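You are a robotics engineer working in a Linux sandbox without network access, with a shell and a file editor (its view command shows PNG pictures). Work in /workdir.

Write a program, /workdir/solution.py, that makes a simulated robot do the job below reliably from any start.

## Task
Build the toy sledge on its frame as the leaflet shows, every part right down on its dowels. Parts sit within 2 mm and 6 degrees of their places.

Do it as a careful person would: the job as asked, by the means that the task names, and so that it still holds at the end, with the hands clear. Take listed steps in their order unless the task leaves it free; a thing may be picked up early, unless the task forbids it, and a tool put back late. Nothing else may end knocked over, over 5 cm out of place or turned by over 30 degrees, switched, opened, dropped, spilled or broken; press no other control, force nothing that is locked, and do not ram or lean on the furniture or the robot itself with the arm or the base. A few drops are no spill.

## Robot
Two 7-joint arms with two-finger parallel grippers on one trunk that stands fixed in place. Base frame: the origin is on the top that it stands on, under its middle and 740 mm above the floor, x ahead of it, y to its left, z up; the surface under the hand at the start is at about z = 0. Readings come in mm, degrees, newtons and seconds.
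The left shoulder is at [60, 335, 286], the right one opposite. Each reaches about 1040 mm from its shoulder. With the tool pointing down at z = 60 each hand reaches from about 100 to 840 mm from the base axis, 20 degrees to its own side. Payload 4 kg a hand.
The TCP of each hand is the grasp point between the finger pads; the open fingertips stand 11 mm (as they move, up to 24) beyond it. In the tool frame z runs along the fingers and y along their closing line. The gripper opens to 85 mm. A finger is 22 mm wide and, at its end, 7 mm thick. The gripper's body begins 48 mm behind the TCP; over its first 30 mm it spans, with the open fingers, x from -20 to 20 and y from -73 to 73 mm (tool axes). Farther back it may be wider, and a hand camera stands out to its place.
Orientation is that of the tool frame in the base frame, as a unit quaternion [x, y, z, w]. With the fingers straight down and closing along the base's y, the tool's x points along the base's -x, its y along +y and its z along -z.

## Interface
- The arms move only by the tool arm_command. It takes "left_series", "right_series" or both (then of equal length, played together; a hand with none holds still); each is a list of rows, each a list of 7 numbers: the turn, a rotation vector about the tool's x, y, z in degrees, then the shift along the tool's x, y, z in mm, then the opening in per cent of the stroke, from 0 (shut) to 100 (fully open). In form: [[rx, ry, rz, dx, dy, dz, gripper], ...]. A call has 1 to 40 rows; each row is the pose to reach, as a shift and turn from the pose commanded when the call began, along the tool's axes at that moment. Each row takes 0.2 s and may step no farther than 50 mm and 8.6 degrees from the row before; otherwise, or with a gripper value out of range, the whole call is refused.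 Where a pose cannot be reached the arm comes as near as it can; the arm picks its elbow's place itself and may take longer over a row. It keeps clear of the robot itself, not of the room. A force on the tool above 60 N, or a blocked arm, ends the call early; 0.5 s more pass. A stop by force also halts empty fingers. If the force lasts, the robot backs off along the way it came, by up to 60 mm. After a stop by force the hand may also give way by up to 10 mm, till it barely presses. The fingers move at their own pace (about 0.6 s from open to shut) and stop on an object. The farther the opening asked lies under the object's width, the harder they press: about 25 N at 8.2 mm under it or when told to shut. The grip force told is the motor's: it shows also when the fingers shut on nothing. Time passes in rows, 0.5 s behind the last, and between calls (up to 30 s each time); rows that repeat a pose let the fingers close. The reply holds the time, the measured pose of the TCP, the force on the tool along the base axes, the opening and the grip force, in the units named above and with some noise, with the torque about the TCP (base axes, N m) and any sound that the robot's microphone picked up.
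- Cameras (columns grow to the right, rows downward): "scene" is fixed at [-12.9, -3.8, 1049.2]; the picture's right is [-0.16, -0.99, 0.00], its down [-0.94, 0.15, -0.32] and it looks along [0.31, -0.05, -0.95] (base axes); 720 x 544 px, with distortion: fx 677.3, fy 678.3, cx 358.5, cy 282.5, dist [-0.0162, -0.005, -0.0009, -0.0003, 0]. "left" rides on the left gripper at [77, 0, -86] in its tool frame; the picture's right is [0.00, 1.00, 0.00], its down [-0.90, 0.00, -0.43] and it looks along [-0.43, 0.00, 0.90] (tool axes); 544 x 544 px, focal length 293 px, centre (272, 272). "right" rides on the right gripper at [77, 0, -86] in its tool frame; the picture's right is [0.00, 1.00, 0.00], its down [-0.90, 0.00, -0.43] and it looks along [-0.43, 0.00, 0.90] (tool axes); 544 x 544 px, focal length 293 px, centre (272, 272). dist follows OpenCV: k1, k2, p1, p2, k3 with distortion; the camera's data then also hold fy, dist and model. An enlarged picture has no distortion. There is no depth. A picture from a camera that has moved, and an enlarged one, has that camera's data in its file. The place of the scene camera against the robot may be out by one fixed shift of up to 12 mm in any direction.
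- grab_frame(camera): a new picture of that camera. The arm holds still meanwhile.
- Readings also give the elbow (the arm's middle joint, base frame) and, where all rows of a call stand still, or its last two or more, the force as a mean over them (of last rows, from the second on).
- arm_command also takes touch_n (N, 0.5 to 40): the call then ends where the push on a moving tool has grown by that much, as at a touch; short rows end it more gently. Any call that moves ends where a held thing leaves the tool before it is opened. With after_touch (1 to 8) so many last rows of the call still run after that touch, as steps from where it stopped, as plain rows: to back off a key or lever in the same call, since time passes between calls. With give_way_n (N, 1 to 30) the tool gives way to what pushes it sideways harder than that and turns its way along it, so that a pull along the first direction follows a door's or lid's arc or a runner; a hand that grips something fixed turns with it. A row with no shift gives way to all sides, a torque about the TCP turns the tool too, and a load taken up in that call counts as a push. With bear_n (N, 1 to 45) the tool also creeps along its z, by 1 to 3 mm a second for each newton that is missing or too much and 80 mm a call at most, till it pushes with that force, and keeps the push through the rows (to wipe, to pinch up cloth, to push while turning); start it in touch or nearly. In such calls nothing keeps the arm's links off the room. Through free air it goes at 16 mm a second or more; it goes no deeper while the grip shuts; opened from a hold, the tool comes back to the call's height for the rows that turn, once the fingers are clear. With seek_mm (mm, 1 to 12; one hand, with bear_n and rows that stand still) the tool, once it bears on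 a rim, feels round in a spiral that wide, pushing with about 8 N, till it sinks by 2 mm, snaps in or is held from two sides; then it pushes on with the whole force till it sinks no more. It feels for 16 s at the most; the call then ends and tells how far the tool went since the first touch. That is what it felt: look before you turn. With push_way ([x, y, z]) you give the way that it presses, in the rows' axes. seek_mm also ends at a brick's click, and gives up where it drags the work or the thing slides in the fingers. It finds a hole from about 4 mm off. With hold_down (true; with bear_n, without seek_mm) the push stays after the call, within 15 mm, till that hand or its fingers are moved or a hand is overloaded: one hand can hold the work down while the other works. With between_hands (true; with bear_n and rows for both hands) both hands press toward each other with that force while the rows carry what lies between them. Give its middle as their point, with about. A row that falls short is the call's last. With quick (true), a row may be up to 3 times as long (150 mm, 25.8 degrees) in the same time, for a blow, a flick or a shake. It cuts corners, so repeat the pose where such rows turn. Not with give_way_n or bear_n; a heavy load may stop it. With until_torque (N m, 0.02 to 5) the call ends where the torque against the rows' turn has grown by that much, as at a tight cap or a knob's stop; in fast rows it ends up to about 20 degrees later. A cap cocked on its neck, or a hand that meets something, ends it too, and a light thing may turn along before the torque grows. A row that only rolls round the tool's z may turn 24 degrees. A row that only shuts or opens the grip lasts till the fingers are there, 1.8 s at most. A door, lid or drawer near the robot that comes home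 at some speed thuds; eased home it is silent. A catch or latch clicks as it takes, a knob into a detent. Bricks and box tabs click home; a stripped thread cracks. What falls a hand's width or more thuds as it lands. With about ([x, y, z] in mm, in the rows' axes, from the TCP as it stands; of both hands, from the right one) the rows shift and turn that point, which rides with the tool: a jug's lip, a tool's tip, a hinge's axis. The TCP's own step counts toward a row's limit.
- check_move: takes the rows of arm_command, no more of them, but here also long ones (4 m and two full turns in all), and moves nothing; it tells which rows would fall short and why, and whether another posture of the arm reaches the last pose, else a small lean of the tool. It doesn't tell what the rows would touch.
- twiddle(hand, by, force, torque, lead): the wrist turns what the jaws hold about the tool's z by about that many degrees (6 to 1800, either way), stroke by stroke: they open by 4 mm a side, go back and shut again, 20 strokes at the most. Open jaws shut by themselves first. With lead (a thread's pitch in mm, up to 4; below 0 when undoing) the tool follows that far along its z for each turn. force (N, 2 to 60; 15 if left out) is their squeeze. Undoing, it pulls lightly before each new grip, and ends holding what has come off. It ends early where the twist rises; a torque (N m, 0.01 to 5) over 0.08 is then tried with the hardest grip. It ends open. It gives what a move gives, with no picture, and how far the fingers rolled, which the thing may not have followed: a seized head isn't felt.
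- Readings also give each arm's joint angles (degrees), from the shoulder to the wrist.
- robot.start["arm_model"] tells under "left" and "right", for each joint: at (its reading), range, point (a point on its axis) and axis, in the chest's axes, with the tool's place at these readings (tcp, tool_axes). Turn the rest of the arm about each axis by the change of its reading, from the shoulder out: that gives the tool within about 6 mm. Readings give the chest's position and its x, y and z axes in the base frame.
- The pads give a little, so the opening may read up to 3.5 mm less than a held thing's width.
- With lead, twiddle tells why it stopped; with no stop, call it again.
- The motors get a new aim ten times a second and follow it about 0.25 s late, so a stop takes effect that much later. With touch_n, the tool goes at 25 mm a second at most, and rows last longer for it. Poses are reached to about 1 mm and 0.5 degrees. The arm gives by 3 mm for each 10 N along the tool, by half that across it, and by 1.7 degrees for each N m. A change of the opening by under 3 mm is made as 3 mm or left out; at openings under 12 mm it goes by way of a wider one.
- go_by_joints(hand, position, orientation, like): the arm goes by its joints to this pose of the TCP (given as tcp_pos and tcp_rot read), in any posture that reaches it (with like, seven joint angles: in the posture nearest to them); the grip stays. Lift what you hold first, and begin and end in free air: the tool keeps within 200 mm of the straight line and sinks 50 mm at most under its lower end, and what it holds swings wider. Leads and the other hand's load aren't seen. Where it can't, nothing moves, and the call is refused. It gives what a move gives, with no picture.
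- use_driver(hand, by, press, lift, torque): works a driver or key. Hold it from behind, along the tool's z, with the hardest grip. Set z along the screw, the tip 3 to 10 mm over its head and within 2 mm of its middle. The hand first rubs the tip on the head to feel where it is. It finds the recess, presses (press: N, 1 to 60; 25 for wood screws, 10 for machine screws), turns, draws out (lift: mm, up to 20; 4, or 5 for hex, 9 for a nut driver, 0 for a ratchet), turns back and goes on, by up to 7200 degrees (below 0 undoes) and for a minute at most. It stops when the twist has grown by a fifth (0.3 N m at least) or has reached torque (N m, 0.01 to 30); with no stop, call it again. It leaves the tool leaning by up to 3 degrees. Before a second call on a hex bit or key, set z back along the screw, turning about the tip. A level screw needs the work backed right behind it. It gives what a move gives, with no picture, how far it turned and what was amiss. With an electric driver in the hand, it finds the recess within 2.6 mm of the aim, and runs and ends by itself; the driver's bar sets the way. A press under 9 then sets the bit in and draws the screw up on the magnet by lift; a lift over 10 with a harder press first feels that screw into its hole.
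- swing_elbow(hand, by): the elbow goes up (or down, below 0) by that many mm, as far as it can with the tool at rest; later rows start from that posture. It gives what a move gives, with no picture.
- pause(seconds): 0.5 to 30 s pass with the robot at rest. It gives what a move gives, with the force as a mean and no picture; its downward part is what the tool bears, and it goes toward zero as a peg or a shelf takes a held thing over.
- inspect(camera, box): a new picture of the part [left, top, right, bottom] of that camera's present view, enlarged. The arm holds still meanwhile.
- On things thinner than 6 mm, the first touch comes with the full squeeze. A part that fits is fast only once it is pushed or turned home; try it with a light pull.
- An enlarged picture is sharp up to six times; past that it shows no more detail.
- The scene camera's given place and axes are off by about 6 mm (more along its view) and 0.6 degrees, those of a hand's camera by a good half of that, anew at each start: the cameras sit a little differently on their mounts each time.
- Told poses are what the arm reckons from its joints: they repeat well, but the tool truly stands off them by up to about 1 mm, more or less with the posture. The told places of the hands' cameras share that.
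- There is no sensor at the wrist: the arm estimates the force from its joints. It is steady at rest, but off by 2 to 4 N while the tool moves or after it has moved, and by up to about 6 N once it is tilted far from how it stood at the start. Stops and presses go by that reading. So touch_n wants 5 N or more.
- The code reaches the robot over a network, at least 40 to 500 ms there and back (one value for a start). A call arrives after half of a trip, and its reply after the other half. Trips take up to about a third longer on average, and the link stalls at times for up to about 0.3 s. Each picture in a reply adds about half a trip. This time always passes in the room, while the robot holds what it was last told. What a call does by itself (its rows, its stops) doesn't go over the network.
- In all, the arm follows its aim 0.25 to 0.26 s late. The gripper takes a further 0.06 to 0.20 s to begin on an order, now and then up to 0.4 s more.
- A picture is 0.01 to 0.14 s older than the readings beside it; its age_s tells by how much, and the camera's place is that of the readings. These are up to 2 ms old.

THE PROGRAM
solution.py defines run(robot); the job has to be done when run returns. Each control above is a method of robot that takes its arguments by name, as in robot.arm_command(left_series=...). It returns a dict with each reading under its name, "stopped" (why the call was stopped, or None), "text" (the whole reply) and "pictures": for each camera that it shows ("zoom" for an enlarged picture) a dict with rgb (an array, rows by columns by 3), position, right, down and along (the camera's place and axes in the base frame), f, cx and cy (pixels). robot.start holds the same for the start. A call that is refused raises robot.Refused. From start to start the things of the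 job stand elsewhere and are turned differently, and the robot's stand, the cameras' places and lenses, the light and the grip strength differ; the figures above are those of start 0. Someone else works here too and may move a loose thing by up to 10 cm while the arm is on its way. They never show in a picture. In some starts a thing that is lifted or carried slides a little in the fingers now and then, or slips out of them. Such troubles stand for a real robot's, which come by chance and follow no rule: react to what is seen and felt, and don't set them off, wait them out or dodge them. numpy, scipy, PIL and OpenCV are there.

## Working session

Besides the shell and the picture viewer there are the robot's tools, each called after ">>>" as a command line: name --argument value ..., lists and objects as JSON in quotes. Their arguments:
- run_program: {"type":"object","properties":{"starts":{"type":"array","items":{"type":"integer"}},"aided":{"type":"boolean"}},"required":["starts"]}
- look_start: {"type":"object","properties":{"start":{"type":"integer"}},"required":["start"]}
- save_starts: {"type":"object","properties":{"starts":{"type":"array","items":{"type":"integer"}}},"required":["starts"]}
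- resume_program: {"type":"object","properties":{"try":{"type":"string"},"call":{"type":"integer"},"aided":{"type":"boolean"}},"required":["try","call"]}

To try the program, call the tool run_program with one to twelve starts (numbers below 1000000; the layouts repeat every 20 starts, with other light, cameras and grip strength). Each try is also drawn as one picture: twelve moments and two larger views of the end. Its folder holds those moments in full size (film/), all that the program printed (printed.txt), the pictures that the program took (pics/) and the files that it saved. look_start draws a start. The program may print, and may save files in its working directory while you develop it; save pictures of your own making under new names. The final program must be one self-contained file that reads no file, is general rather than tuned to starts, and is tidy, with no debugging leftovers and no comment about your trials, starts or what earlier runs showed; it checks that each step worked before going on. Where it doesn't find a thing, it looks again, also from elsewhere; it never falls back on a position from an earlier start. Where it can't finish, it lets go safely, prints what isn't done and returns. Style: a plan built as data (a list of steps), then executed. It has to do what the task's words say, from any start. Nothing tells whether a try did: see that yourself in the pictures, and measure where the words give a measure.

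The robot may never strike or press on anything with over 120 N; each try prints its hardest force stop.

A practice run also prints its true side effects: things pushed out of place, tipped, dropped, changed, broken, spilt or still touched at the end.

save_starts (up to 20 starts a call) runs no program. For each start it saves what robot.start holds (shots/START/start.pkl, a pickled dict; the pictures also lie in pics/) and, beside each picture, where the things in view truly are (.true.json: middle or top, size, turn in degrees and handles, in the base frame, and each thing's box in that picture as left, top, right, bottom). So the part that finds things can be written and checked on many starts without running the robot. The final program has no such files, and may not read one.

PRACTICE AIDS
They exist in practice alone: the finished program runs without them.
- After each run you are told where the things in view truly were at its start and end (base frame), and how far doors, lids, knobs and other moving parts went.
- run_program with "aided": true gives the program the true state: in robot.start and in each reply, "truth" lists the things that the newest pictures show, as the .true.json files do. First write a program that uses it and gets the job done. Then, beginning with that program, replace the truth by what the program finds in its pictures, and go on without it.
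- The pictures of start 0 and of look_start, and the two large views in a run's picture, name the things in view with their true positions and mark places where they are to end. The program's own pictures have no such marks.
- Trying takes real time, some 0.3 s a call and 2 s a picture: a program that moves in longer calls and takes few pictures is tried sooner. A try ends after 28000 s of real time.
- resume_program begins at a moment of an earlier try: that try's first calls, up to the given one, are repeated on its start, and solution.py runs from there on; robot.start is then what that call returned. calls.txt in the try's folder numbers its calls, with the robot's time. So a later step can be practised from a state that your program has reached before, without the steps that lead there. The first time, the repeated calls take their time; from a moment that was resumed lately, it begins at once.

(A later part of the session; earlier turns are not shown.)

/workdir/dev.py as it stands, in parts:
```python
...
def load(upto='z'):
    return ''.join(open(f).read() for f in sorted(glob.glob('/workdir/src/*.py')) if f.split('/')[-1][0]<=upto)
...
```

```bash
cd /workdir && cat src/a_base.py src/b_shapes.py src/c_kit.py
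```

```text
"""Builds the toy sledge on its frame, part by part, in the order of the leaflet.

Every part is found in the hand cameras' pictures, measured by fitting its known shape to the
edges seen, taken, measured again in the fingers, set on its dowels, pressed home and checked.
Lengths are in mm and angles in degrees; a pose is a 4 x 4 matrix in the base frame.
"""
import functools
import itertools
from dataclasses import dataclass, field

import cv2
import numpy as np
from scipy import ndimage
from scipy.spatial import ConvexHull
from scipy.spatial.transform import Rotation

# ----------------------------------------------------------------------------------------------
# Poses
# ----------------------------------------------------------------------------------------------

X, Y, Z = np.eye(3)


def unit(v):
    v = np.asarray(v, float)
    return v / np.maximum(np.linalg.norm(v, axis=-1, keepdims=True), 1e-12)


def turn(axis, degrees):
    """The rotation matrix for so many degrees about an axis."""
    return Rotation.from_rotvec(unit(axis) * np.radians(degrees)).as_matrix()


def pose_of(position=(0, 0, 0), rotation=np.eye(3)):
    pose = np.eye(4)
    pose[:3, :3] = rotation
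    pose[:3, 3] = position
    return pose


def inverse(pose):
    return pose_of(-pose[:3, :3].T @ pose[:3, 3], pose[:3, :3].T)


def carry(pose, points):
    """The points, given in a pose's own axes, in the axes that the pose is given in."""
    return np.asarray(points, float) @ pose[:3, :3].T + pose[:3, 3]


def shifted(pose, shift):
    return pose_of(pose[:3, 3] + shift, pose[:3, :3])


def nudged(pose, step):
    """The pose turned about its origin by step[:3] (radians) and shifted by step[3:]."""
    return pose_of(pose[:3, 3] + step[3:], Rotation.from_rotvec(step[:3]).as_matrix() @ pose[:3, :3])


def step_between(start, end):
    """The step that nudges start to end."""
    spin = Rotation.from_matrix(end[:3, :3] @ start[:3, :3].T).as_rotvec()
    return np.r_[spin, end[:3, 3] - start[:3, 3]]


def gap_between(start, end):
    """How far two poses are apart: (mm, degrees)."""
    step = step_between(start, end)
    return np.linalg.norm(step[3:]), np.degrees(np.linalg.norm(step[:3]))


def angle_between(a, b):
    return np.degrees(np.arccos(np.clip(unit(a) @ unit(b), -1, 1)))


def swing(a, b):
    """The smallest rotation that takes direction a to direction b."""
    axis = np.cross(a, b)
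    if np.linalg.norm(axis) < 1e-9:
        axis = np.cross(a, X if abs(unit(a)[0]) < 0.9 else Y)
    return turn(axis, angle_between(a, b))


def heading(direction):
    return np.degrees(np.arctan2(direction[1], direction[0]))


def pointing_down(yaw, pitch=0.0):
    """Tool axes with the fingers down. At yaw 0 the camera is on the robot's side; a positive
    pitch leans the hand toward its camera, so that at 25 degrees that looks straight down."""
    return turn(Z, yaw) @ np.diag([-1.0, 1.0, -1.0]) @ turn(Y, pitch)


# ----------------------------------------------------------------------------------------------
# Shapes: unions of convex solids, with the edges that a camera can see of them
# ----------------------------------------------------------------------------------------------

class Solid:
    """The convex hull of some points."""

    def __init__(self, points):
        self.points = np.asarray(points, float)
        self.hull = ConvexHull(self.points)
        self.planes = np.unique(np.round(self.hull.equations, 6), axis=0)
        self.centre = (self.points.min(0) + self.points.max(0)) / 2
        self.radius = np.linalg.norm(self.points - self.centre, axis=1).max()

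    def distance(self, points):
        """A lower bound of the points' distances from the solid; below zero inside it."""
        return (points @ self.planes[:, :3].T + self.planes[:, 3]).max(axis=1)

    def hides(self, eye, points):
        """Which of the points the solid hides from the eye."""
        rays = points - eye
        lengths = np.linalg.norm(rays, axis=1)
        rays = rays / lengths[:, None]
        hidden = np.zeros(len(points), bool)
        near = np.linalg.norm(np.cross(rays, self.centre - eye), axis=1) < self.radius
        if near.any():
            outside = self.planes[:, :3] @ eye + self.planes[:, 3] + 0.06
            rates = rays[near] @ self.planes[:, :3].T
            rates[np.abs(rates) < 1e-9] = 1e-9
            crossing = -outside / rates
            enters = np.where(rates < 0, crossing, 0).max(axis=1)
            leaves = np.where(rates > 0, crossing, np.inf).min(axis=1)
            hidden[near] = enters < np.minimum(leaves, lengths[near] - 0.2)
        return hidden

    def edges(self):
        """Every edge as (one end, other end, one face's normal, other face's normal)."""
        normals = self.hull.equations[:, :3]
        for i, (corners, neighbours) in enumerate(zip(self.hull.simplices, self.hull.neighbors)):
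            for k, j in enumerate(neighbours):
                if j > i and normals[i] @ normals[j] < 0.99999:
                    yield (*self.points[np.delete(corners, k)], normals[i], normals[j])


def box(xs, ys, zs):
    return Solid(list(itertools.product(xs, ys, zs)))


def ring(radius, z, centre=(0, 0), sides=32):
    angles = np.arange(sides) * 2 * np.pi / sides
    return np.c_[centre[0] + radius * np.cos(angles), centre[1] + radius * np.sin(angles), np.full(sides, z)]


def turned(profile, centre=(0, 0), sides=32):
    """A solid of revolution about z from its (radius, height) profile."""
    return Solid(np.vstack([ring(radius, z, centre, sides) for radius, z in profile]))


class Shape:
    """A rigid thing: its solids, and its holes as (centre, outward normal along z, radius)."""

    def __init__(self, solids, holes=(), spacing=2.0):
        self.solids = solids
        edges = [edge for solid in solids for edge in solid.edges()]
        hole_edges = []
        for centre, normal, radius in holes:
            rim = ring(radius, centre[2], centre, 24)
            hole_edges += [(a, b, normal, normal) for a, b in zip(rim, np.roll(rim, 1, axis=0))]
        rows = []
        for index, (a, b, one, other) in enumerate(edges + hole_edges):
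            length = np.linalg.norm(b - a)
            count = int(np.ceil(length / spacing))
            for share in (np.arange(count) + 0.5) / count:
                rows.append(np.r_[a + share * (b - a), unit(b - a), one, other, length / count, index >= len(edges)])
        rows = np.array(rows)
        self.points, self.tangents, self.normals, self.other_normals = np.split(rows[:, :12], 4, axis=1)
        self.lengths, self.on_hole = rows[:, 12], rows[:, 13] > 0
        self.sharp = (self.normals * self.other_normals).sum(axis=1) < 0.8
        self.corners = np.vstack([solid.points for solid in solids])
        self.centre = (self.corners.min(0) + self.corners.max(0)) / 2
        self.radius = np.linalg.norm(self.corners - self.centre, axis=1).max()
        self.cloud = self.points[np.unique(np.round(self.points / 4), axis=0, return_index=True)[1]]

    def at(self, pose):
        """The solids, as blockers of a view."""
        return [(solid, pose) for solid in self.solids]

    def seen_from(self, eye):
        """Indices of the edge points seen from the eye, and whether each is on an outline."""
        rays = eye - self.points
        front = (rays * self.normals).sum(axis=1) > 0
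        other_front = (rays * self.other_normals).sum(axis=1) > 0
        outline = (front != other_front) | (self.on_hole & front)
        index = np.flatnonzero(outline | (self.sharp & front & other_front))
        for solid in self.solids:
            index = index[~solid.hides(eye, self.points[index])]
        return index, outline[index]


# ----------------------------------------------------------------------------------------------
# The kit
# ----------------------------------------------------------------------------------------------
# The frame's origin lies midway between its dowels, level with the tops of its two beams, and
# its x points to the curled front.

DOWEL_X, DOWEL_Y = 56.0, 36.0
BAR = 9.0  # thickness of the slats, the rails and the back rest's foot
POST_BODY, POST_LENGTH = 42.0, 60.0
KNOB_RADIUS, KNOB_FLAT = 11.0, 8.5
HOLE_RADIUS = 3.25
BOARD_TOP, BEAM_TOP = 9.0, 57.0


def dowel(foot, top, centre=(0, 0)):
    return turned([(3, foot), (3, top - 1.8), (1.8, top)], centre, 24)


def bar(length, width, hole_x, extra=()):
    """A flat bar with cut corners and two holes, about its middle."""
    outline = [(length / 2, width / 2 - 3), (length / 2 - 3, width / 2)]
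    signs = list(itertools.product((-1, 1), repeat=3))
    body = Solid([np.array([x, y, BAR / 2]) * sign for x, y in outline for sign in signs])
    holes = [((x, 0, side * BAR / 2), side * Z, HOLE_RADIUS) for x in (-hole_x, hole_x) for side in (-1, 1)]
    return Shape([body, *extra], holes)


def back_rest():
    arch = [(26 * np.cos(angle), 18.4 + 18 * np.sin(angle)) for angle in np.linspace(0, np.pi, 13)]
    plate = Solid([(x, y, z) for x, z in arch + [(26, BAR / 2), (-26, BAR / 2)] for y in (-3, 3)])
    return bar(92, 15, DOWEL_Y, [plate])


def post():
    profile = [(7.5, 0), (7.5, 13), (5.1, 16), (7.2, 22), (7.2, 31), (5.2, 36), (7, 38), (7, POST_BODY)]
    solids = [turned(profile[0:3]), turned(profile[2:6]), turned(profile[5:]), dowel(POST_BODY, POST_LENGTH)]
    return Shape(solids, [((0, 0, 0), -Z, HOLE_RADIUS)])


def knob():
    latitudes = np.linspace(-np.arcsin(KNOB_FLAT / KNOB_RADIUS), 1.5, 13)
    profile = [(KNOB_RADIUS * np.cos(angle), KNOB_RADIUS * np.sin(angle)) for angle in latitudes]
    return Shape([turned(profile)], [((0, 0, -KNOB_FLAT), -Z, HOLE_RADIUS)])


def runners():
    """The two runners with their legs and curls, as flat pieces."""
    outer = [(80, -48), (102, -42), (120, -28), (129, -8), (126, 10), (114, 21), (95, 21)]
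    inner = [(79, -39), (98, -34), (113, -22), (120, -7), (118, 6), (110, 12), (95, 12)]
    pieces = [outer[i:i + 2] + inner[i:i + 2] for i in range(len(outer) - 1)]
    pieces += [[(-104, -48), (80, -48), (79, -39), (-104, -39)],
               [(-72, -39), (-42, -39), (-48, -12), (-66, -12)], [(41, -39), (70, -39), (66, -12), (46, -12)]]
    return Shape([Solid([(x, side * y, z) for x, z in piece for y in (33, 39)]) for piece in pieces for side in (-1, 1)])


FRAME = Shape([box((x - 9.9, x + 9.9), (-47.9, 47.9), (-11.6, 0)) for x in (-DOWEL_X, DOWEL_X)]
              + [dowel(0, top, (x, y)) for x in (-DOWEL_X, DOWEL_X) for y, top in ((-DOWEL_Y, 20), (0, 9), (DOWEL_Y, 20))])
RUNNERS = runners()

# The board's origin is the middle of its top, and its axes are those of the frame in its jig.
FRAME_ON_BOARD = pose_of((-11, 50, BEAM_TOP - BOARD_TOP))
BOARD = Shape([box((-400, 400), (-165, 165), (-BOARD_TOP, 0))], spacing=6)
PEGS = [(x, -90) for x in (235, 285, 335, 385)]
JIG = Shape([box(xs, (-y, y), (0, 8)) for xs, y in (((-125, -116), 45), ((-80, -53), 32), ((20, 50), 32), ((92, 104), 45))])

# The leaflet's origin is the middle of its lower edge, and it leans back along its x.
LEAFLET = Shape([Solid([(x, y, z) for x, z in ((0, 0), (140, 265), (193, 0)) for y in (-210, 210)])], spacing=6)


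@dataclass(eq=False)
class Kind:
    """A kind of part. As built, its z points up and its holes open downward."""
    name: str
    shape: Shape
    colour: str
    width: float  # between the fingers
    grip_level: float  # the z down to which the fingertips reach
    holes: list  # where the dowels enter
    likenesses: list  # the turns that leave it the same; none for a round part
    other_lies: list = field(default_factory=list)  # the turns from upright in which it can also lie

    @property
    def round(self):
        return not self.likenesses


HALF_TURNS = [np.eye(3), turn(Z, 180), turn(X, 180), turn(Y, 180)]
LONG_HOLES = [(-DOWEL_X, 0, -BAR / 2), (DOWEL_X, 0, -BAR / 2)]
SLAT_SHAPE = bar(170, 20, DOWEL_X)
WHITE_SLAT = Kind("white slat", SLAT_SHAPE, "white", 20, -2.5, LONG_HOLES, HALF_TURNS, [turn(X, 90)])
RED_SLAT = Kind("red slat", SLAT_SHAPE, "red", 20, -2.5, LONG_HOLES, HALF_TURNS, [turn(X, 90)])
RAIL = Kind("side rail", bar(140, 15, DOWEL_X), "green", 15, -2.5, LONG_HOLES, HALF_TURNS, [turn(X, 90)])
BACK_REST = Kind("back rest", back_rest(), "red", 15, -2.5, [(-DOWEL_Y, 0, -BAR / 2), (DOWEL_Y, 0, -BAR / 2)],
                 HALF_TURNS[:2], [turn(X, 98)])
POST = Kind("post", post(), "wood", 14.4, 18.0, [(0, 0, 0)], [], [turn(Y, 90.7)])
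KNOB = Kind("knob", knob(), "gold", 22, -5.5, [(0, 0, -KNOB_FLAT)], [])
```

```bash
cd /workdir && cat src/d_fit.py src/f_kin.py src/g_world.py
```

```text
# ----------------------------------------------------------------------------------------------
# Pictures, and fitting a shape to the edges in them
# ----------------------------------------------------------------------------------------------

class View:
    """A picture, its camera's pose, and the (solid, pose) pairs of the hand in front of it."""

    def __init__(self, picture, camera, hand=()):
        self.rgb = np.asarray(picture["rgb"])
        self.focal, self.middle = picture["f"], np.array([picture["cx"], picture["cy"]]) - 0.5
        self.camera, self.hand = camera, list(hand)
        self.size = np.array(self.rgb.shape[1::-1])
        self._gradients = {}

    @property
    def eye(self):
        return self.camera[:3, 3]

    def project(self, points):
        """Pixels and depths of the points."""
        local = (points - self.eye) @ self.camera[:3, :3]
        depth = np.maximum(local[..., 2], 1e-3)
        return local[..., :2] / depth[..., None] * self.focal + self.middle, depth

    def inside(self, pixels, margin=3):
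        return ((pixels >= margin) & (pixels <= self.size - 1 - margin)).all(axis=-1)

    def on_level(self, pixels, height):
        """Where the pixels' rays meet a level plane."""
        pixels = np.asarray(pixels, float)
        rays = np.concatenate([(pixels - self.middle) / self.focal, np.ones_like(pixels[..., :1])], axis=-1)
        rays = rays @ self.camera[:3, :3].T
        return self.eye + rays * (height - self.eye[2]) / np.minimum(rays[..., 2:], -1e-3)

    def shows(self, points, blockers=()):
        """Which points are in the picture and hidden by neither the hand nor the blockers."""
        seen = self.inside(self.project(points)[0])
        for solid, pose in self.hand + list(blockers):
            back = inverse(pose)
            seen[seen] = ~solid.hides(carry(back, self.eye), carry(back, points[seen]))
        return seen

    def gradients(self, blur):
        """Per colour, the brightness gradients along columns and rows, and their noise level."""
        if blur not in self._gradients:
            smooth = cv2.GaussianBlur(self.rgb.astype(np.float32), (0, 0), blur)
            pair = [cv2.Scharr(smooth, cv2.CV_32F, *order) / 32 for order in ((1, 0), (0, 1))]
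            noise = np.percentile(np.linalg.norm(pair[0][::3, ::3], axis=2), 45)
            self._gradients[blur] = pair[0], pair[1], max(float(noise), 0.15)
        return self._gradients[blur]


def sample(image, pixels):
    """The image's values at a two-dimensional array of pixels."""
    return cv2.remap(image, pixels.astype(np.float32), None, cv2.INTER_LINEAR, borderMode=cv2.BORDER_CONSTANT)


class EdgeMatches:
    """A shape's visible edge points in one view, each with the picture's edges across it."""

    def __init__(self, shape, pose, view, blockers, reach):
        self.view = view
        index, outline = shape.seen_from(carry(inverse(pose), view.eye))
        seen = view.shows(carry(pose, shape.points[index]), blockers)
        index, self.outline = index[seen], outline[seen]
        self.local, self.on_hole = shape.points[index], shape.on_hole[index]
        self.count = len(index)
        if self.count == 0:
            return
        points = carry(pose, self.local)
        self.pixels, depth = view.project(points)
        self.scale = view.focal / np.median(depth)
        along = (view.project(points + 0.1 * shape.tangents[index] @ pose[:3, :3].T)[0] - self.pixels) / 0.1
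        self.extent = np.linalg.norm(along, axis=1) / self.scale * shape.lengths[index]
        along = unit(along)
        self.across = np.c_[-along[:, 1], along[:, 0]]

        span = int(np.ceil(reach * self.scale)) + 2
        steps = np.arange(-span, span + 1.0)
        by_column, by_row, noise = view.gradients(1.5 if self.scale > 6 else 1.0)
        line = self.pixels[:, None] + steps[:, None] * self.across[:, None]
        sides = [line + side * max(1.0, 0.3 * self.scale) * along[:, None] for side in (-1, 0, 1)]
        gx, gy = (sum(sample(image, side) for side in sides) / 3 for image in (by_column, by_row))
        strength = np.linalg.norm(gx * self.across[:, :1, None] + gy * self.across[:, 1:, None], axis=2)
        skew = np.linalg.norm(gx * along[:, :1, None] + gy * along[:, 1:, None], axis=2)
        before, here, after = strength[:, :-2], strength[:, 1:-1], strength[:, 2:]
        peak = (here >= before) & (here > after) & (here > 2.5 * noise) & (here > 1.4 * skew[:, 1:-1])
        self.offsets = steps[1:-1] + 0.5 * (before - after) / np.minimum(before - 2 * here + after, -1e-6) * peak
        self.merits = peak * here / (here + 10 * noise)

    def residuals(self, pose, spread):
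        """For each point, the distance in mm to its likeliest edge, and a weight."""
        moved = ((self.view.project(carry(pose, self.local))[0] - self.pixels) * self.across).sum(axis=1)
        misses = (self.offsets - moved[:, None]) / self.scale
        spread = max(spread, 0.6 / self.scale)
        likely = self.merits * np.exp(-0.5 * (misses / spread) ** 2)
        best = np.arange(self.count), likely.argmax(axis=1)
        return misses[best], likely[best] * self.extent * np.where(self.on_hole, 2.0, 1.0)

    def jacobian(self, pose, pivot):
        """How the points move across their edges, in mm, as the shape is nudged about a pivot."""
        points = carry(pose, self.local)
        axes = self.view.camera[:3, :3]
        local = (points - self.view.eye) @ axes
        slope = (self.across * local[:, :2]).sum(axis=1) / local[:, 2]
        by_shift = np.c_[self.across, -slope] * (self.view.focal / self.scale / local[:, 2:]) @ axes.T
        return np.c_[np.cross(points - pivot, by_shift), by_shift]

    def support(self, pose, tolerance):
        """The length of outline that an edge confirms, and the whole length in view."""
        misses, weights = self.residuals(pose, tolerance)
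        good = (np.abs(misses) < max(tolerance, 1.0 / self.scale)) & (weights > 0)
        return self.extent[good & self.outline].sum(), self.extent[self.outline].sum()


@dataclass
class Fit:
    pose: np.ndarray
    quality: float = 0.0  # share of the visible outline that lies on edges
    seen: float = 0.0  # length of the visible outline


EDGE_SCATTER = 0.35  # mm, of the edge found along one mm of outline


def stiffness(degrees, mm):
    """The information matrix of a guess that is good to so many degrees and mm, by axis."""
    return np.diag(np.r_[np.radians(degrees * np.ones(3)), mm * np.ones(3)] ** -2.0)


def fit_shape(shape, guess, views, trust, blockers=(), reach=3.0, start=None):
    """Fits the shape's pose to the views, from a guess that is trusted as the matrix says."""
    pose = guess if start is None else start
    spreads = [reach / 1.5]
    while spreads[-1] > 0.3:
        spreads.append(spreads[-1] / 2)
    for spread in spreads:
        matches = [EdgeMatches(shape, pose, view, blockers, 3 * spread) for view in views]
        matches = [match for match in matches if match.count]
        if not matches:
            return Fit(pose)
        for _ in range(5):
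            normal, right = trust.copy(), trust @ step_between(pose, guess)
            for match in matches:
                misses, weights = match.residuals(pose, spread)
                rows = match.jacobian(pose, pose[:3, 3])
                weighted = rows.T * weights / max(EDGE_SCATTER, spread) ** 2
                normal += weighted @ rows
                right += weighted @ misses
            pose = nudged(pose, np.linalg.solve(normal, right))
    good, seen = np.sum([match.support(pose, 0.35) for match in matches], axis=0)
    return Fit(pose, good / max(seen, 1e-6), seen)


# ----------------------------------------------------------------------------------------------
# Arm kinematics, many poses at a time
# ----------------------------------------------------------------------------------------------

class Kinematics:
    """An arm's forward and inverse kinematics, for postures with the elbow up."""

    MARGINS = np.array([12, 12, 12, 4, 15, 8, 12])  # kept from the joints' ends

    def __init__(self, model, chest):
        self.at = np.array(model["at"], float)
        self.low, self.high = np.array(model["range"], float).T
        self.axes = unit(model["axis"])
        self.points = np.array(model["point"]) + chest
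        axes = Rotation.from_matrix(np.array(model["tool_axes"]).T).as_matrix()
        self.tool = pose_of(np.array(model["tcp"]) + chest, axes)
        self.base = self.points[0] * [1, 1, 0]
        self.crosses = np.array([np.cross(axis, -np.eye(3)) for axis in self.axes])

    def forward(self, joints):
        """For rows of joint angles: the tool's poses, and the joints' points and axes."""
        change = np.radians(np.atleast_2d(joints) - self.at)
        rotation = np.tile(np.eye(3), (len(change), 1, 1))
        shift = np.zeros((len(change), 3))
        points, axes = [], []
        for point, axis, cross, angle in zip(self.points, self.axes, self.crosses, change.T[..., None, None]):
            points.append(rotation @ point + shift)
            axes.append(rotation @ axis)
            rotation = rotation @ (np.eye(3) + np.sin(angle) * cross + (1 - np.cos(angle)) * cross @ cross)
            shift = points[-1] - rotation @ point
        poses = np.tile(np.eye(4), (len(change), 1, 1))
        poses[:, :3, :3] = rotation @ self.tool[:3, :3]
        poses[:, :3, 3] = rotation @ self.tool[:3, 3] + shift
        return poses, np.stack(points, axis=1), np.stack(axes, axis=1)

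    def follow(self, targets, joints, weights=np.ones(7), rounds=12):
        """The joint angles near the given ones that reach the targets, and which of them do."""
        joints = np.array(joints, float)
        for _ in range(rounds):
            poses, points, axes = self.forward(joints)
            spins = Rotation.from_matrix(targets[:, :3, :3] @ poses[:, :3, :3].transpose(0, 2, 1)).as_rotvec()
            errors = np.c_[spins * 200, targets[:, :3, 3] - poses[:, :3, 3]]
            if np.abs(errors).max() < 0.1:
                break
            columns = np.concatenate([axes * 200, np.cross(axes, poses[:, None, :3, 3] - points)], axis=2)
            weighted = columns * weights[:, None]
            normal = columns.transpose(0, 2, 1) @ weighted + 16 * np.eye(6)
            steps = np.degrees((weighted @ np.linalg.solve(normal, errors[..., None]))[..., 0])
            joints += steps / np.maximum(1, np.abs(steps).max(axis=1, keepdims=True) / 25)
        return joints, np.abs(errors).max(axis=1) < 1.0

    def within_range(self, joints, share=1.0):
        margins = share * self.MARGINS
        return ((joints > self.low + margins) & (joints < self.high - margins)).all(axis=-1)

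    def solve(self, targets, swivel=0.0):
        """Joint angles for the targets with the third joint at the swivel, and which are good."""
        targets = np.array(targets).reshape(-1, 4, 4)
        seeds = np.tile([0.0, 25.0, swivel, 100.0, 0.0, 55.0, 0.0], (len(targets), 1))
        wrist_length = np.linalg.norm(self.tool[:3, 3] - self.points[5])
        wrists = targets[:, :3, 3] - wrist_length * targets[:, :3, 2]
        for _ in range(10):
            _, points, axes = self.forward(seeds)
            errors = wrists - points[:, 5]
            columns = np.cross(axes, points[:, 5:6] - points)[:, [0, 1, 3]]
            normal = columns.transpose(0, 2, 1) @ columns + 400 * np.eye(3)
            steps = np.degrees((columns @ np.linalg.solve(normal, errors[..., None]))[..., 0])
            seeds[:, [0, 1, 3]] += np.clip(steps, -30, 30)
        for joint, column in ((4, 2), (5, 2), (6, 0)):
            poses, _, axes = self.forward(seeds)
            axis, have, want = axes[:, joint], poses[:, :3, column], targets[:, :3, column]
            along = (axis * have).sum(axis=1) * (axis * want).sum(axis=1)
            sine = (axis * np.cross(have, want)).sum(axis=1)
            seeds[:, joint] += np.degrees(np.arctan2(sine, (have * want).sum(axis=1) - along))
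        joints, reached = self.follow(targets, seeds, np.array([1, 1, 0, 1, 1, 1, 1.0]))
        joints = (joints + 180) % 360 - 180
        return joints, reached & self.within_range(joints)


# ----------------------------------------------------------------------------------------------
# The hand's own shape, and what is known of the room
# ----------------------------------------------------------------------------------------------

STROKE = 85.0
WRIST_RADIUS, LINK_RADIUS = 46.0, 55.0


def finger_reach(opening):
    """How far the fingertips stand beyond the TCP; the fingers swing on 57 mm links."""
    return np.sqrt(57.0 ** 2 - (opening / 2 - 5.3) ** 2) - 32.5


@functools.lru_cache(maxsize=None)
def hand_shape(opening):
    """The gripper, its camera and the wrist, in the tool's axes, at a whole-mm opening."""
    half, tip, shut = opening / 2, finger_reach(opening), STROKE - opening
    knuckle = np.array([64 - 0.09 * shut, -87 + 0.28 * shut])
    link = [(half + 0.5, tip - 43), (half + 33.5, tip - 50), (7.5, -80), (35, -95), knuckle + (9, 4), knuckle + (6, -9)]
    finger = [Solid([(side * x, y, z) for side in (-1, 1) for y in (half, half + 7)
                     for x, z in ((11, tip - 38), (11, tip - 4.5), (9.7, tip - 1.3), (6.5, tip))]),
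              box((-8, 8), (half + 7, half + 13.5), (tip - 42, tip - 6)),
              Solid([(x, *corner) for x in (-19.5, 19.5) for corner in link]
                    + [(x, y, z) for x in (-14, 14) for y, z in ((half + 1, tip - 36), (half + 13, tip - 34), (half + 33.5, tip - 41))])]
    body = [Solid([(x, side * y, z) for x in (-19, 19) for side in (-1, 1) for y, z in ((20, -48), (42, -80), (38, -100))]),
            turned([(39, -98), (39, -200), (WRIST_RADIUS, -260), (WRIST_RADIUS, -350)], sides=12),
            box((-57, -30), (-18, 18), (-122, -80)), box((35, 84), (-48, 48), (-165, -139))]
    camera = Solid([(x, y, z) for y in (-17, 17) for x, z in ((91, -79), (104, -105), (74, -119), (38, -128), (60, -95))])
    return Shape(finger + [Solid(solid.points * (1, -1, 1)) for solid in finger] + body + [camera], spacing=8)


@dataclass(eq=False)
class Part:
    kind: Kind
    pose: np.ndarray
    place: np.ndarray = None  # in the frame's axes, once it is built in


def segment_distances(points, start, end):
    along = np.clip((points - start) @ (end - start) / max((end - start) @ (end - start), 1e-9), 0, 1)
    return np.linalg.norm(points - start - along[:, None] * (end - start), axis=1)


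class World:
    """Where things are, and how much room a hand has among them."""

    WALLS = ((Y, 400.0), (X, 640.0))  # direction and distance from the board's middle, in its axes
    MAST = [((0, 0, 0), (0, 0, 70), 48), ((-100, 0, 95), (62, 0, 95), 36), ((0, 0, 100), (-190, 0, 900), 20)]

    def __init__(self):
        self.frame = self.board = self.leaflet = None
        self.parts = []
        self.clutter = np.zeros((0, 3))  # points on things that are no part of the kit

    @property
    def built(self):
        return [part for part in self.parts if part.place is not None]

    @property
    def loose(self):
        return [part for part in self.parts if part.place is None]

    def move_frame(self, pose):
        self.frame = pose
        for part in self.built:
            part.pose = pose @ part.place

    def things(self, without=()):
        """(shape, pose) of the frame, its jig and the parts."""
        things = [(part.kind.shape, part.pose) for part in self.parts if part not in without]
        if self.frame is not None:
            things += [(FRAME, self.frame), (RUNNERS, self.frame)]
        if self.board is not None:
            things.append((JIG, self.board))
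        return things

    def blockers(self, without=(), shapes=()):
        return [pair for shape, pose in self.things(without) if shape not in shapes for pair in shape.at(pose)]

    def past_board(self, points):
        """How far outside the board's outline the points are; below zero over it."""
        return (np.abs(carry(inverse(self.board), points)[..., :2]) - (400, 165)).max(axis=-1)

    def ground(self, points):
        return np.where(self.past_board(points) < 0, BOARD_TOP, 0.0)

    def above_ground(self, points):
        """How far the points are from the table and the board."""
        if self.board is None:
            return points[:, 2] - BOARD_TOP
        return np.minimum(points[:, 2], np.maximum(self.past_board(points), points[:, 2] - BOARD_TOP))

    def from_fixtures(self, points, capsules):
        """How far the points are from the walls, the leaflet, the mast and some capsules."""
        distances = [segment_distances(points, np.array(start, float), np.array(end, float)) - radius
                     for start, end, radius in self.MAST + capsules]
        if self.board is not None:
            local = carry(inverse(self.board), points)
            distances += [distance - local @ direction for direction, distance in self.WALLS]
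        if self.leaflet is not None:
            distances.append(LEAFLET.solids[0].distance(carry(inverse(self.leaflet), points)))
        return np.min(distances, axis=0)


class Surroundings:
    """What one hand has to keep clear of at the moment."""

    FIXTURE_MARGIN = 8.0

    def __init__(self, world, capsules, without=(), level=0.0):
        self.world, self.capsules, self.level = world, capsules, level
        self.cloud = np.vstack([world.clutter] + [carry(pose, shape.cloud) for shape, pose in world.things(without)])

    def room(self, pose, shapes):
        """The least distance of the shapes, given in the tool's axes, from (things, the ground)."""
        own = np.vstack([shape.cloud for shape in shapes])
        points = carry(pose, own)
        things = min(40.0, self.world.from_fixtures(points, self.capsules).min() - self.FIXTURE_MARGIN)
        local = carry(inverse(pose), self.cloud)
        local = local[((local > own.min(0) - 25) & (local < own.max(0) + 25)).all(axis=1)]
        for solid in (solid for shape in shapes for solid in shape.solids):
            near = local[np.linalg.norm(local - solid.centre, axis=1) < solid.radius + 25]
            if len(near):
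                things = min(things, solid.distance(near).min())
        return things, self.world.above_ground(points).min() - self.level
```

```bash
cd /workdir && cat src/h_arm.py exp.py dev.py bundle.py
```

```text
# ----------------------------------------------------------------------------------------------
# Moving an arm, and looking through its camera
# ----------------------------------------------------------------------------------------------

class Setback(Exception):
    """Something did not go as planned; the step may be tried again."""


def camera_of(picture):
    axes = np.c_[picture["right"], picture["down"], picture["along"]]
    return pose_of(picture["position"], Rotation.from_matrix(axes).as_matrix())


def between(start, end, stride=40.0, spin=7.8):
    """Evenly spaced poses on the straight way from start to end, the end included."""
    distance, angle = gap_between(start, end)
    count = max(1, int(np.ceil(max(distance / stride, angle / spin))))
    step = step_between(start, end)
    return [nudged(start, step * k / count) for k in range(1, count + 1)]


class Arm:
    PICTURE = 544
    TRANSIT_LEVELS = (90.0, 130.0, 185.0, 290.0)  # of the lowest point of the hand and its load
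    TRANSIT_MARGIN = 18.0

    def __init__(self, robot, name, world):
        self.robot, self.name, self.world, self.other = robot, name, world, None
        self.kinematics = Kinematics(robot.start["arm_model"][name], np.array(robot.start["chest position"]))
        self.side = np.sign(self.kinematics.base[1])
        self.read(robot.start)
        self.aim = self.pose  # the commanded pose
        self.asked = STROKE  # the commanded opening
        self.load = None  # (part, its pose in the tool's axes)
        picture = robot.start["pictures"][name]
        self.lens = picture["f"], np.array([picture["cx"], picture["cy"]])
        self.mounts = [inverse(self.pose) @ camera_of(picture)]  # the told camera in the tool's axes
        self.correction = np.eye(4)  # the true camera in the told one's axes
        self.calibrated = self.parked = False

    def read(self, reply):
        rotation = Rotation.from_quat(reply[self.name + "_tcp_rot"]).as_matrix()
        self.pose = pose_of(reply[self.name + "_tcp_pos"], rotation)
        self.joints = np.array(reply[self.name + "_joint angles"], float)
        self.opening = reply[self.name + "_gripper_width"]
        self.force = np.array(reply[self.name + "_ft_force"], float)

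    # Looking

    @property
    def mount(self):
        steps = [step_between(self.mounts[0], mount) for mount in self.mounts]
        return nudged(self.mounts[0], np.median(steps, axis=0))

    def view_of(self, picture, tool=None, opening=None):
        told = camera_of(picture)
        tool = told @ inverse(self.mount) if tool is None else tool
        hand = hand_shape(round(self.opening if opening is None else opening))
        view = View(picture, told @ self.correction, hand.at(tool)[:-1])
        view.told, view.tool = told, tool
        return view

    def look(self, points=None, margin=12.0):
        """A picture, enlarged to show the points and so many mm round them."""
        if points is None:
            picture = self.robot.grab_frame(camera=self.name)["pictures"][self.name]
        else:
            focal, middle = self.lens
            local = carry(inverse(self.pose @ self.mount @ self.correction), points)
            depth = np.maximum(local[:, 2:], 30)
            pixels = np.clip(local[:, :2] / depth * focal + middle, 0, self.PICTURE)
            half = np.clip(np.ptp(pixels, axis=0).max() / 2 + margin * focal / np.median(depth), 48, self.PICTURE / 2)
            centre = np.clip((pixels.min(0) + pixels.max(0)) / 2, half, self.PICTURE - half)
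            frame = [int(value) for value in np.r_[centre - half, centre + half]]
            picture = self.robot.inspect(camera=self.name, box=frame)["pictures"]["zoom"]
        self.mounts.append(inverse(self.pose) @ camera_of(picture))
        return self.view_of(picture)

    def viewpoint(self, target, distance, axes, offset=10.0):
        """The tool pose with these axes that sees the target so many degrees clear of the middle
        of the picture, on the side away from the fingers."""
        mount = self.mount
        ray = axes @ mount[:3, :3] @ turn(X, offset) @ Z
        return pose_of(np.asarray(target) - distance * ray - axes @ mount[:3, 3], axes)

    # Room

    def capsules(self):
        """The arm and its hand as (start, end, radius)."""
        points = self.kinematics.forward(self.joints)[1][0]
        chain = [self.kinematics.base, points[1], points[3], points[5]]
        hand = (carry(self.pose, (20, 0, -140)), carry(self.pose, (10, 0, -40)), 90.0)
        return [(a, b, LINK_RADIUS) for a, b in zip(chain, chain[1:])] + [(points[5], hand[0], LINK_RADIUS), hand]

    def surroundings(self, without=(), level=0.0):
        base = self.kinematics.base
        column = [(base, base + (0, 0, 200), 44.0), (base + (0, 0, 260), base + (0, 0, 300), 60.0)]
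        held = [self.load[0]] if self.load else []
        return Surroundings(self.world, column + self.other.capsules(), [*without, *held], level)

    def shapes(self, opening=None, load=None):
        """The hand and its load in the tool's axes."""
        shapes = [hand_shape(round(self.opening if opening is None else opening))]
        load = load or self.load
        if load:
            corners = load[0].kind.shape.corners
            shapes.append(Shape([Solid(carry(load[1], box(*zip(corners.min(0), corners.max(0))).points))], spacing=4))
        return shapes

    def posture_is_good(self, joints, share=1.0):
        """Whether each posture is within range, away from a straight wrist, and clear of the room."""
        joints = np.atleast_2d(joints)
        points = self.kinematics.forward(joints)[1]
        links = [points[:, 3] + along * (points[:, end] - points[:, 3]) for end, along in ((5, 0), (5, 0.5), (5, 1), (1, 0.4))]
        capsules = self.other.capsules()
        clear = np.min([self.world.from_fixtures(link, capsules) for link in links], axis=0) > LINK_RADIUS + 12 * share
        return clear & self.kinematics.within_range(joints, share) & (joints[:, 5] > 14 * share) & (points[:, 3, 2] > 400)

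    def postures(self, targets):
        """A good posture for each target, or NaN where there is none."""
        targets = np.array(targets).reshape(-1, 4, 4)
        found = np.full((len(targets), 7), np.nan)
        for swivel in (0.0, 25.0, -25.0):
            left = np.flatnonzero(np.isnan(found[:, 0]))
            if len(left):
                joints, reached = self.kinematics.solve(targets[left], swivel)
                good = reached & self.posture_is_good(joints)
                found[left[good]] = joints[good]
        return found

    def rehearse(self, poses, joints):
        """The posture in which rows through the poses would end, or None if they would not do."""
        track = [np.atleast_2d(joints)]
        for pose in poses:
            joints, reached = self.kinematics.follow(pose[None], track[-1])
            if not reached[0]:
                return None
            track.append(joints)
        good = self.posture_is_good(np.vstack(track), 0.4)
        return track[-1][0] if good[-1] and good[good.argmax():].all() and good.argmax() < 4 else None

    # Moving

    def command(self, poses, opening=None, **options):
        """Runs rows through the poses; returns why they were stopped, if they were."""
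        self.parked = False
        self.asked = self.asked if opening is None else float(np.clip(opening, 0, STROKE))
        poses = list(poses)
        while poses:
            rows = []
            for pose in poses[:40]:
                local = inverse(self.aim) @ pose
                spin = Rotation.from_matrix(local[:3, :3]).as_rotvec(degrees=True)
                if rows and (np.linalg.norm(spin) > 175 or np.linalg.norm(spin - rows[-1][:3]) > 8.55):
                    break
                rows.append([*spin.tolist(), *local[:3, 3].tolist(), self.asked / STROKE * 100])
            reply = self.robot.arm_command(**{self.name + "_series": rows}, **options)
            self.read(reply)
            self.aim, poses = poses[len(rows) - 1], poses[len(rows):]
            if reply["stopped"]:
                self.aim = self.pose
                return reply["stopped"]
        return None

    def glide(self, poses, opening=None):
        """Runs rows through free air."""
        stopped = self.command(poses, opening)
        if not stopped and gap_between(self.aim, self.pose)[0] > 2.0:
            stopped = self.command([self.aim] * 2)
        distance, angle = gap_between(self.aim, self.pose)
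        if stopped or distance > 4.0 or angle > 3.0:
            self.aim = self.pose
            raise Setback(f"the {self.name} arm did not get where it was sent ({stopped or 'it fell short'})")
        self.aim = nudged(self.aim, 0.2 * step_between(self.aim, self.pose))

    def move(self, target, opening=None, stride=30.0):
        """A short straight move."""
        self.glide(between(self.aim, target, stride), opening)

    def by_joints(self, target, joints):
        self.parked = False
        try:
            reply = self.robot.go_by_joints(hand=self.name, position=target[:3, 3].tolist(), like=joints.tolist(),
                                            orientation=Rotation.from_matrix(target[:3, :3]).as_quat().tolist())
        except self.robot.Refused:
            return False
        self.read(reply)
        self.aim = self.pose
        if reply["stopped"]:
            raise Setback(f"the {self.name} arm was stopped on its way ({reply['stopped']})")
        return True

    def raised(self, pose, level, shapes):
        """The pose drawn back, mostly upward, till the shapes are above the level."""
        way = unit(Z - 0.6 * pose[:3, 2])
        lowest = min(carry(pose, shape.corners)[:, 2].min() for shape in shapes)
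        return shifted(pose, way * max(0.0, level - lowest) / way[2])

    def is_clear(self, poses, around, shapes):
        """Whether the way through the poses is clear; toward its ends it may be as tight as they are."""
        poses = [poses[0]] + [pose for a, b in zip(poses, poses[1:]) for pose in between(a, b, 21)]
        gone = np.cumsum([0] + [np.dot(gap_between(a, b), (1, 2)) for a, b in zip(poses, poses[1:])])
        first, last = (min(around.room(pose, shapes)) - 1 for pose in (poses[0], poses[-1]))
        needs = np.minimum(self.TRANSIT_MARGIN, np.minimum(first + 0.1 * gone, last + 0.1 * (gone[-1] - gone)))
        return all(min(around.room(pose, shapes)) >= need for pose, need in zip(poses[1:-1], needs[1:-1]))

    def travel(self, target, opening=None, then=()):
        """Goes to the target clear of everything, in a posture that allows the poses to follow."""
        shapes = self.shapes(max(self.opening, opening or 0))
        around = self.surroundings()
        onward = [pose for a, b in zip([target, *then], then) for pose in between(a, b)]
        direct = between(self.aim, target)
        if (gap_between(self.aim, target)[0] < 130 and self.rehearse(direct + onward, self.joints) is not None
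                and self.is_clear([self.aim] + direct, around, shapes)):
            return self.glide(direct, opening)
        for level in self.TRANSIT_LEVELS:
            leave, arrive = self.raised(self.aim, level, shapes), self.raised(target, level, shapes)
            up, down = between(self.aim, leave, 30), between(arrive, target, 30)
            first, last = self.rehearse(up, self.joints), self.postures([arrive])[0]
            if first is None or np.isnan(last[0]):
                continue
            across = self.way_between(first, last, leave, arrive)
            if not self.is_clear([self.aim] + up + across + down, around, shapes):
                continue
            ends = self.rehearse(across + down + onward, first)
            if ends is not None and abs(ends[2]) < 65:
                return self.glide(up + across + down, opening)
            if self.rehearse(down + onward, last) is not None:
                self.glide(up, opening)
                if self.by_joints(arrive, last):
                    return self.glide(down)
        raise Setback(f"the {self.name} arm found no clear way")

    def way_between(self, first, last, leave, arrive):
        """The tool's poses, a row apart, as the joints go evenly from one posture to the other."""
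        shares = np.linspace(0, 1, 121)
        dense = self.kinematics.forward(first + shares[:, None] * (last - first))[0]
        misses = step_between(dense[0], leave), step_between(dense[-1], arrive)
        dense = [nudged(pose, (1 - share) * misses[0] + share * misses[1]) for pose, share in zip(dense, shares)]
        effort = np.cumsum([0] + [max(np.divide(gap_between(a, b), (44, 7.6))) for a, b in zip(dense, dense[1:])])
        marks = np.interp(np.linspace(0, effort[-1], int(effort[-1]) + 2)[1:], effort, np.arange(len(dense)))
        lower = np.minimum(marks.astype(int), len(dense) - 2)
        return [nudged(dense[k], (mark - k) * step_between(dense[k], dense[k + 1])) for k, mark in zip(lower, marks)]

    def visit(self, targets, opening=None):
        """Travels to the first of the targets that it can; returns whether there was one."""
        around, shapes = self.surroundings(), self.shapes(opening)
        for target, joints in zip(targets, self.postures(targets)):
            if not np.isnan(joints[0]) and min(around.room(target, shapes)) > 10:
                try:
                    self.travel(target, opening)
                    return True
                except Setback:
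                    continue
        return False

    def park(self):
        """Takes the hand to its own side, out of the other one's way."""
        if not self.parked:
            axes = [pointing_down(heading(-self.pose[:3, 0])), pointing_down(90 * self.side), pointing_down(180)]
            spots = [self.kinematics.base + (x, y * self.side, 250) for x, y in ((300, 110), (330, 30), (330, -30))]
            if not self.visit([pose_of(spot, rotation) for spot in spots for rotation in axes]):
                raise Setback(f"the {self.name} arm found no place to wait")
            self.parked = True

import pickle,time
np.set_printoptions(precision=1,suppress=True,linewidth=200)
def run(robot):
    w=World(); arms=[Arm(robot,n,w) for n in('left','right')]; arms[0].other,arms[1].other=arms[1],arms[0]
    tr={t['name']:t for t in robot.start['truth']}
    b=tr['sledge kit board']['centre']; w.board=pose_of([b[0],b[1],9],turn(Z,-90)); w.frame=w.board@FRAME_ON_BOARD
    l=tr['sledge leaflet']; w.leaflet=pose_of([l['centre'][0]-96,l['centre'][1],0],turn(Z,l['yaw']+90))
    log=[]
    def shot(a,pts,tag):
        v=a.look(pts,0); log.append(dict(tag=tag,hand=a.name,pic=dict(rgb=v.rgb,f=v.focal,cx=v.middle[0]+.5,cy=v.middle[1]+.5),told=v.told,tool=v.tool,opening=a.opening))
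    def cam(a,p,yaw,pitch):
        R=pointing_down(yaw,pitch); return pose_of(np.array(p)-R@a.mount[:3,3],R)
    for a in arms[::-1]:
        a.other.park(); s=a.side
        for tag,T,zs in [('wide',cam(a,[470,b[1]+s*280,400],180,0),[None]),('near',cam(a,[330,s*210,300],180,-12),[None]),('outer',cam(a,[330,s*430,300],180,-12),[None])]:
            if a.name=='left' and tag=='outer': continue
            t=time.time(); ok=a.visit([T]); print(a.name,tag,ok,a.joints,round(time.time()-t,1))
            for z in zs: shot(a,z,tag)
    pickle.dump(log,open('log.pkl','wb'))
import glob, pickle, sys
import numpy as np
np.set_printoptions(precision=2,suppress=True,linewidth=200)
def load(upto='z'):
    return ''.join(open(f).read() for f in sorted(glob.glob('/workdir/src/*.py')) if f.split('/')[-1][0]<=upto)
EXTRA='''
def told(p): return pose_of(p['position'], Rotation.from_matrix(np.c_[p['right'],p['down'],p['along']]).as_matrix())
def draw(view, items, blockers=(), up=1):
    im=np.ascontiguousarray(view.rgb[:,:,::-1]).copy()
    if up!=1: im=cv2.resize(im,None,fx=up,fy=up,interpolation=cv2.INTER_CUBIC)
    for shape,pose in items:
        m=EdgeMatches(shape,pose,view,blockers,1.0)
        if not m.count: continue
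        r,w=m.residuals(pose,0.35)
        for p,rr,ww,o in zip(m.pixels,r,w,m.outline):
            ok=ww>0 and abs(rr)<max(0.35,1/m.scale)
            c=(0,255,0) if ok else ((255,0,255) if o else (255,160,0))
            cv2.circle(im,tuple(np.round(((p+0.5)*up-0.5)*16).astype(int)),12,c,-1,cv2.LINE_AA,4)
    return im
def sheet(ims,path,cols=3,size=None):
    ims=[cv2.resize(i,(size,size)) if size else i for i in ims]
    ims=ims+[ims[0]*0]*(-len(ims)%cols)
    cv2.imwrite(path,np.vstack([np.hstack(ims[i:i+cols]) for i in range(0,len(ims),cols)]))
'''
def into(g,upto='z'):
    g.setdefault('__name__','__main__')
    exec(compile(load(upto)+EXTRA,'src','exec'),g)
def bundle(make, params, fields, pose, pics, X0=np.eye(4), fitX=True, trust=None, blockers=(), spreads=(2,1,0.6,0.35,0.25,0.2,0.2), perview=(0.02,0.1), hands=None):
    """make(params)->shape; fields(params, local pts)->dict name->(N,3)"""
    params=dict(params); Xc=X0.copy(); nv=len(pics); D=[np.eye(4)]*nv
    for sp in spreads:
        shape=make(params)
        views=[View(p,told(p)@Xc@D[i]) for i,p in enumerate(pics)]
        ms=[EdgeMatches(shape,pose,v,blockers,3*sp) for v in views]
        names=list(fields(params,ms[0].local).keys()); n=12+len(names)+6*nv
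        for it in range(4):
            H=np.zeros((n,n)); g=np.zeros(n)
            H[:6,:6]=stiffness(20,50) if trust is None else trust
            H[6:12,6:12]=stiffness(2,10) if fitX else stiffness(1e-5,1e-5)
            for k in range(len(names)): H[12+k,12+k]=1/4.
            for i,m in enumerate(ms):
                o=12+len(names)+6*i
                H[o:o+6,o:o+6]+=stiffness(*perview); g[o:o+6]-=stiffness(*perview)@step_between(np.eye(4),D[i])
                if not m.count: continue
                m.view.camera=told(pics[i])@Xc@D[i]
                r,w=m.residuals(pose,sp); J=np.zeros((m.count,n))
                J[:,:6]=m.jacobian(pose,pose[:3,3])
                Jc=-m.jacobian(pose,m.view.eye); A=m.view.camera[:3,:3]
                J[:,6:9]=Jc[:,:3]@A; J[:,9:12]=Jc[:,3:]@A; J[:,o:o+6]=J[:,6:12]
                f=fields(params,m.local); m.f=f
                for k,nm in enumerate(names): J[:,12+k]=((f[nm]@pose[:3,:3].T)*J[:,3:6]).sum(1)
                W=J.T*w/max(0.2,sp)**2; H+=W@J; g+=W@r
            s=np.linalg.solve(H,g)
            pose=nudged(pose,s[:6]); Xc=Xc@nudged(np.eye(4),s[6:12])
            D=[D[i]@nudged(np.eye(4),s[12+len(names)+6*i:][:6]) for i in range(nv)]
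            for k,nm in enumerate(names):
                params[nm]+=s[12+k]
                for m in ms:
                    if m.count: m.local=m.local+m.f[nm]*s[12+k]
    sd=np.sqrt(np.diag(np.linalg.inv(H)))
    print({nm:(round(float(params[nm]),2),round(float(sd[12+k]),2)) for k,nm in enumerate(names)})
    print('pose',pose[:3,3],Rotation.from_matrix(pose[:3,:3]).as_euler('xyz',True),'X',Xc[:3,3],Rotation.from_matrix(Xc[:3,:3]).as_rotvec(True), 'sdX',sd[9:12],np.degrees(sd[6:9]))
    print('D',np.array([np.r_[Rotation.from_matrix(d[:3,:3]).as_rotvec(True),d[:3,3]] for d in D]).std(0))
    views=[View(p,told(p)@Xc@D[i]) for i,p in enumerate(pics)]
    return params,pose,Xc,views
def col(mask,v): return np.asarray(mask,float)[:,None]*np.asarray(v,float)
```

```bash
cd /workdir && ls runs/006_start14 runs/006_start14/pics start0/pics shots/0 shots/0/pics; python -c "
import pickle,cv2,numpy as np
ims=[]
for s in (14,19):
    L=pickle.load(open(f'runs/006_start{s}/log.pkl','rb'))
    for e in L:
        print(s,e['tag'],e['hand'],e['pic']['rgb'].shape)
        ims.append(e['pic']['rgb'][:,:,::-1])
ims+= [ims[0]*0]*(-len(ims)%3)
cv2.imwrite('tmp/a.png',np.vstack([np.hstack(ims[i:i+3]) for i in range(0,len(ims),3)]))
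"
```

```text
runs/006_start14:
calls.txt
film
film.png
log.pkl
pics
printed.txt
solution.py

runs/006_start14/pics:
000_left.json
000_left.png
000_right.json
000_right.png
000_scene.json
000_scene.png
009_right.json
009_right.png
011_right.json
011_right.png
014_right.json
014_right.png
019_left.json
019_left.png
021_left.json
021_left.png

shots/0:
pics
start.pkl

shots/0/pics:
000_left.json
000_left.png
000_left.true.json
000_right.json
000_right.png
000_right.true.json
000_scene.json
000_scene.png
000_scene.true.json

start0/pics:
000_left.json
000_left.png
000_right.json
000_right.png
000_scene.json
000_scene.png
14 wide right (544, 544, 3)
14 near right (544, 544, 3)
14 outer right (544, 544, 3)
14 wide left (544, 544, 3)
14 near left (544, 544, 3)
19 wide right (544, 544, 3)
19 near right (544, 544, 3)
19 outer right (544, 544, 3)
19 wide left (544, 544, 3)
19 near left (544, 544, 3)
```

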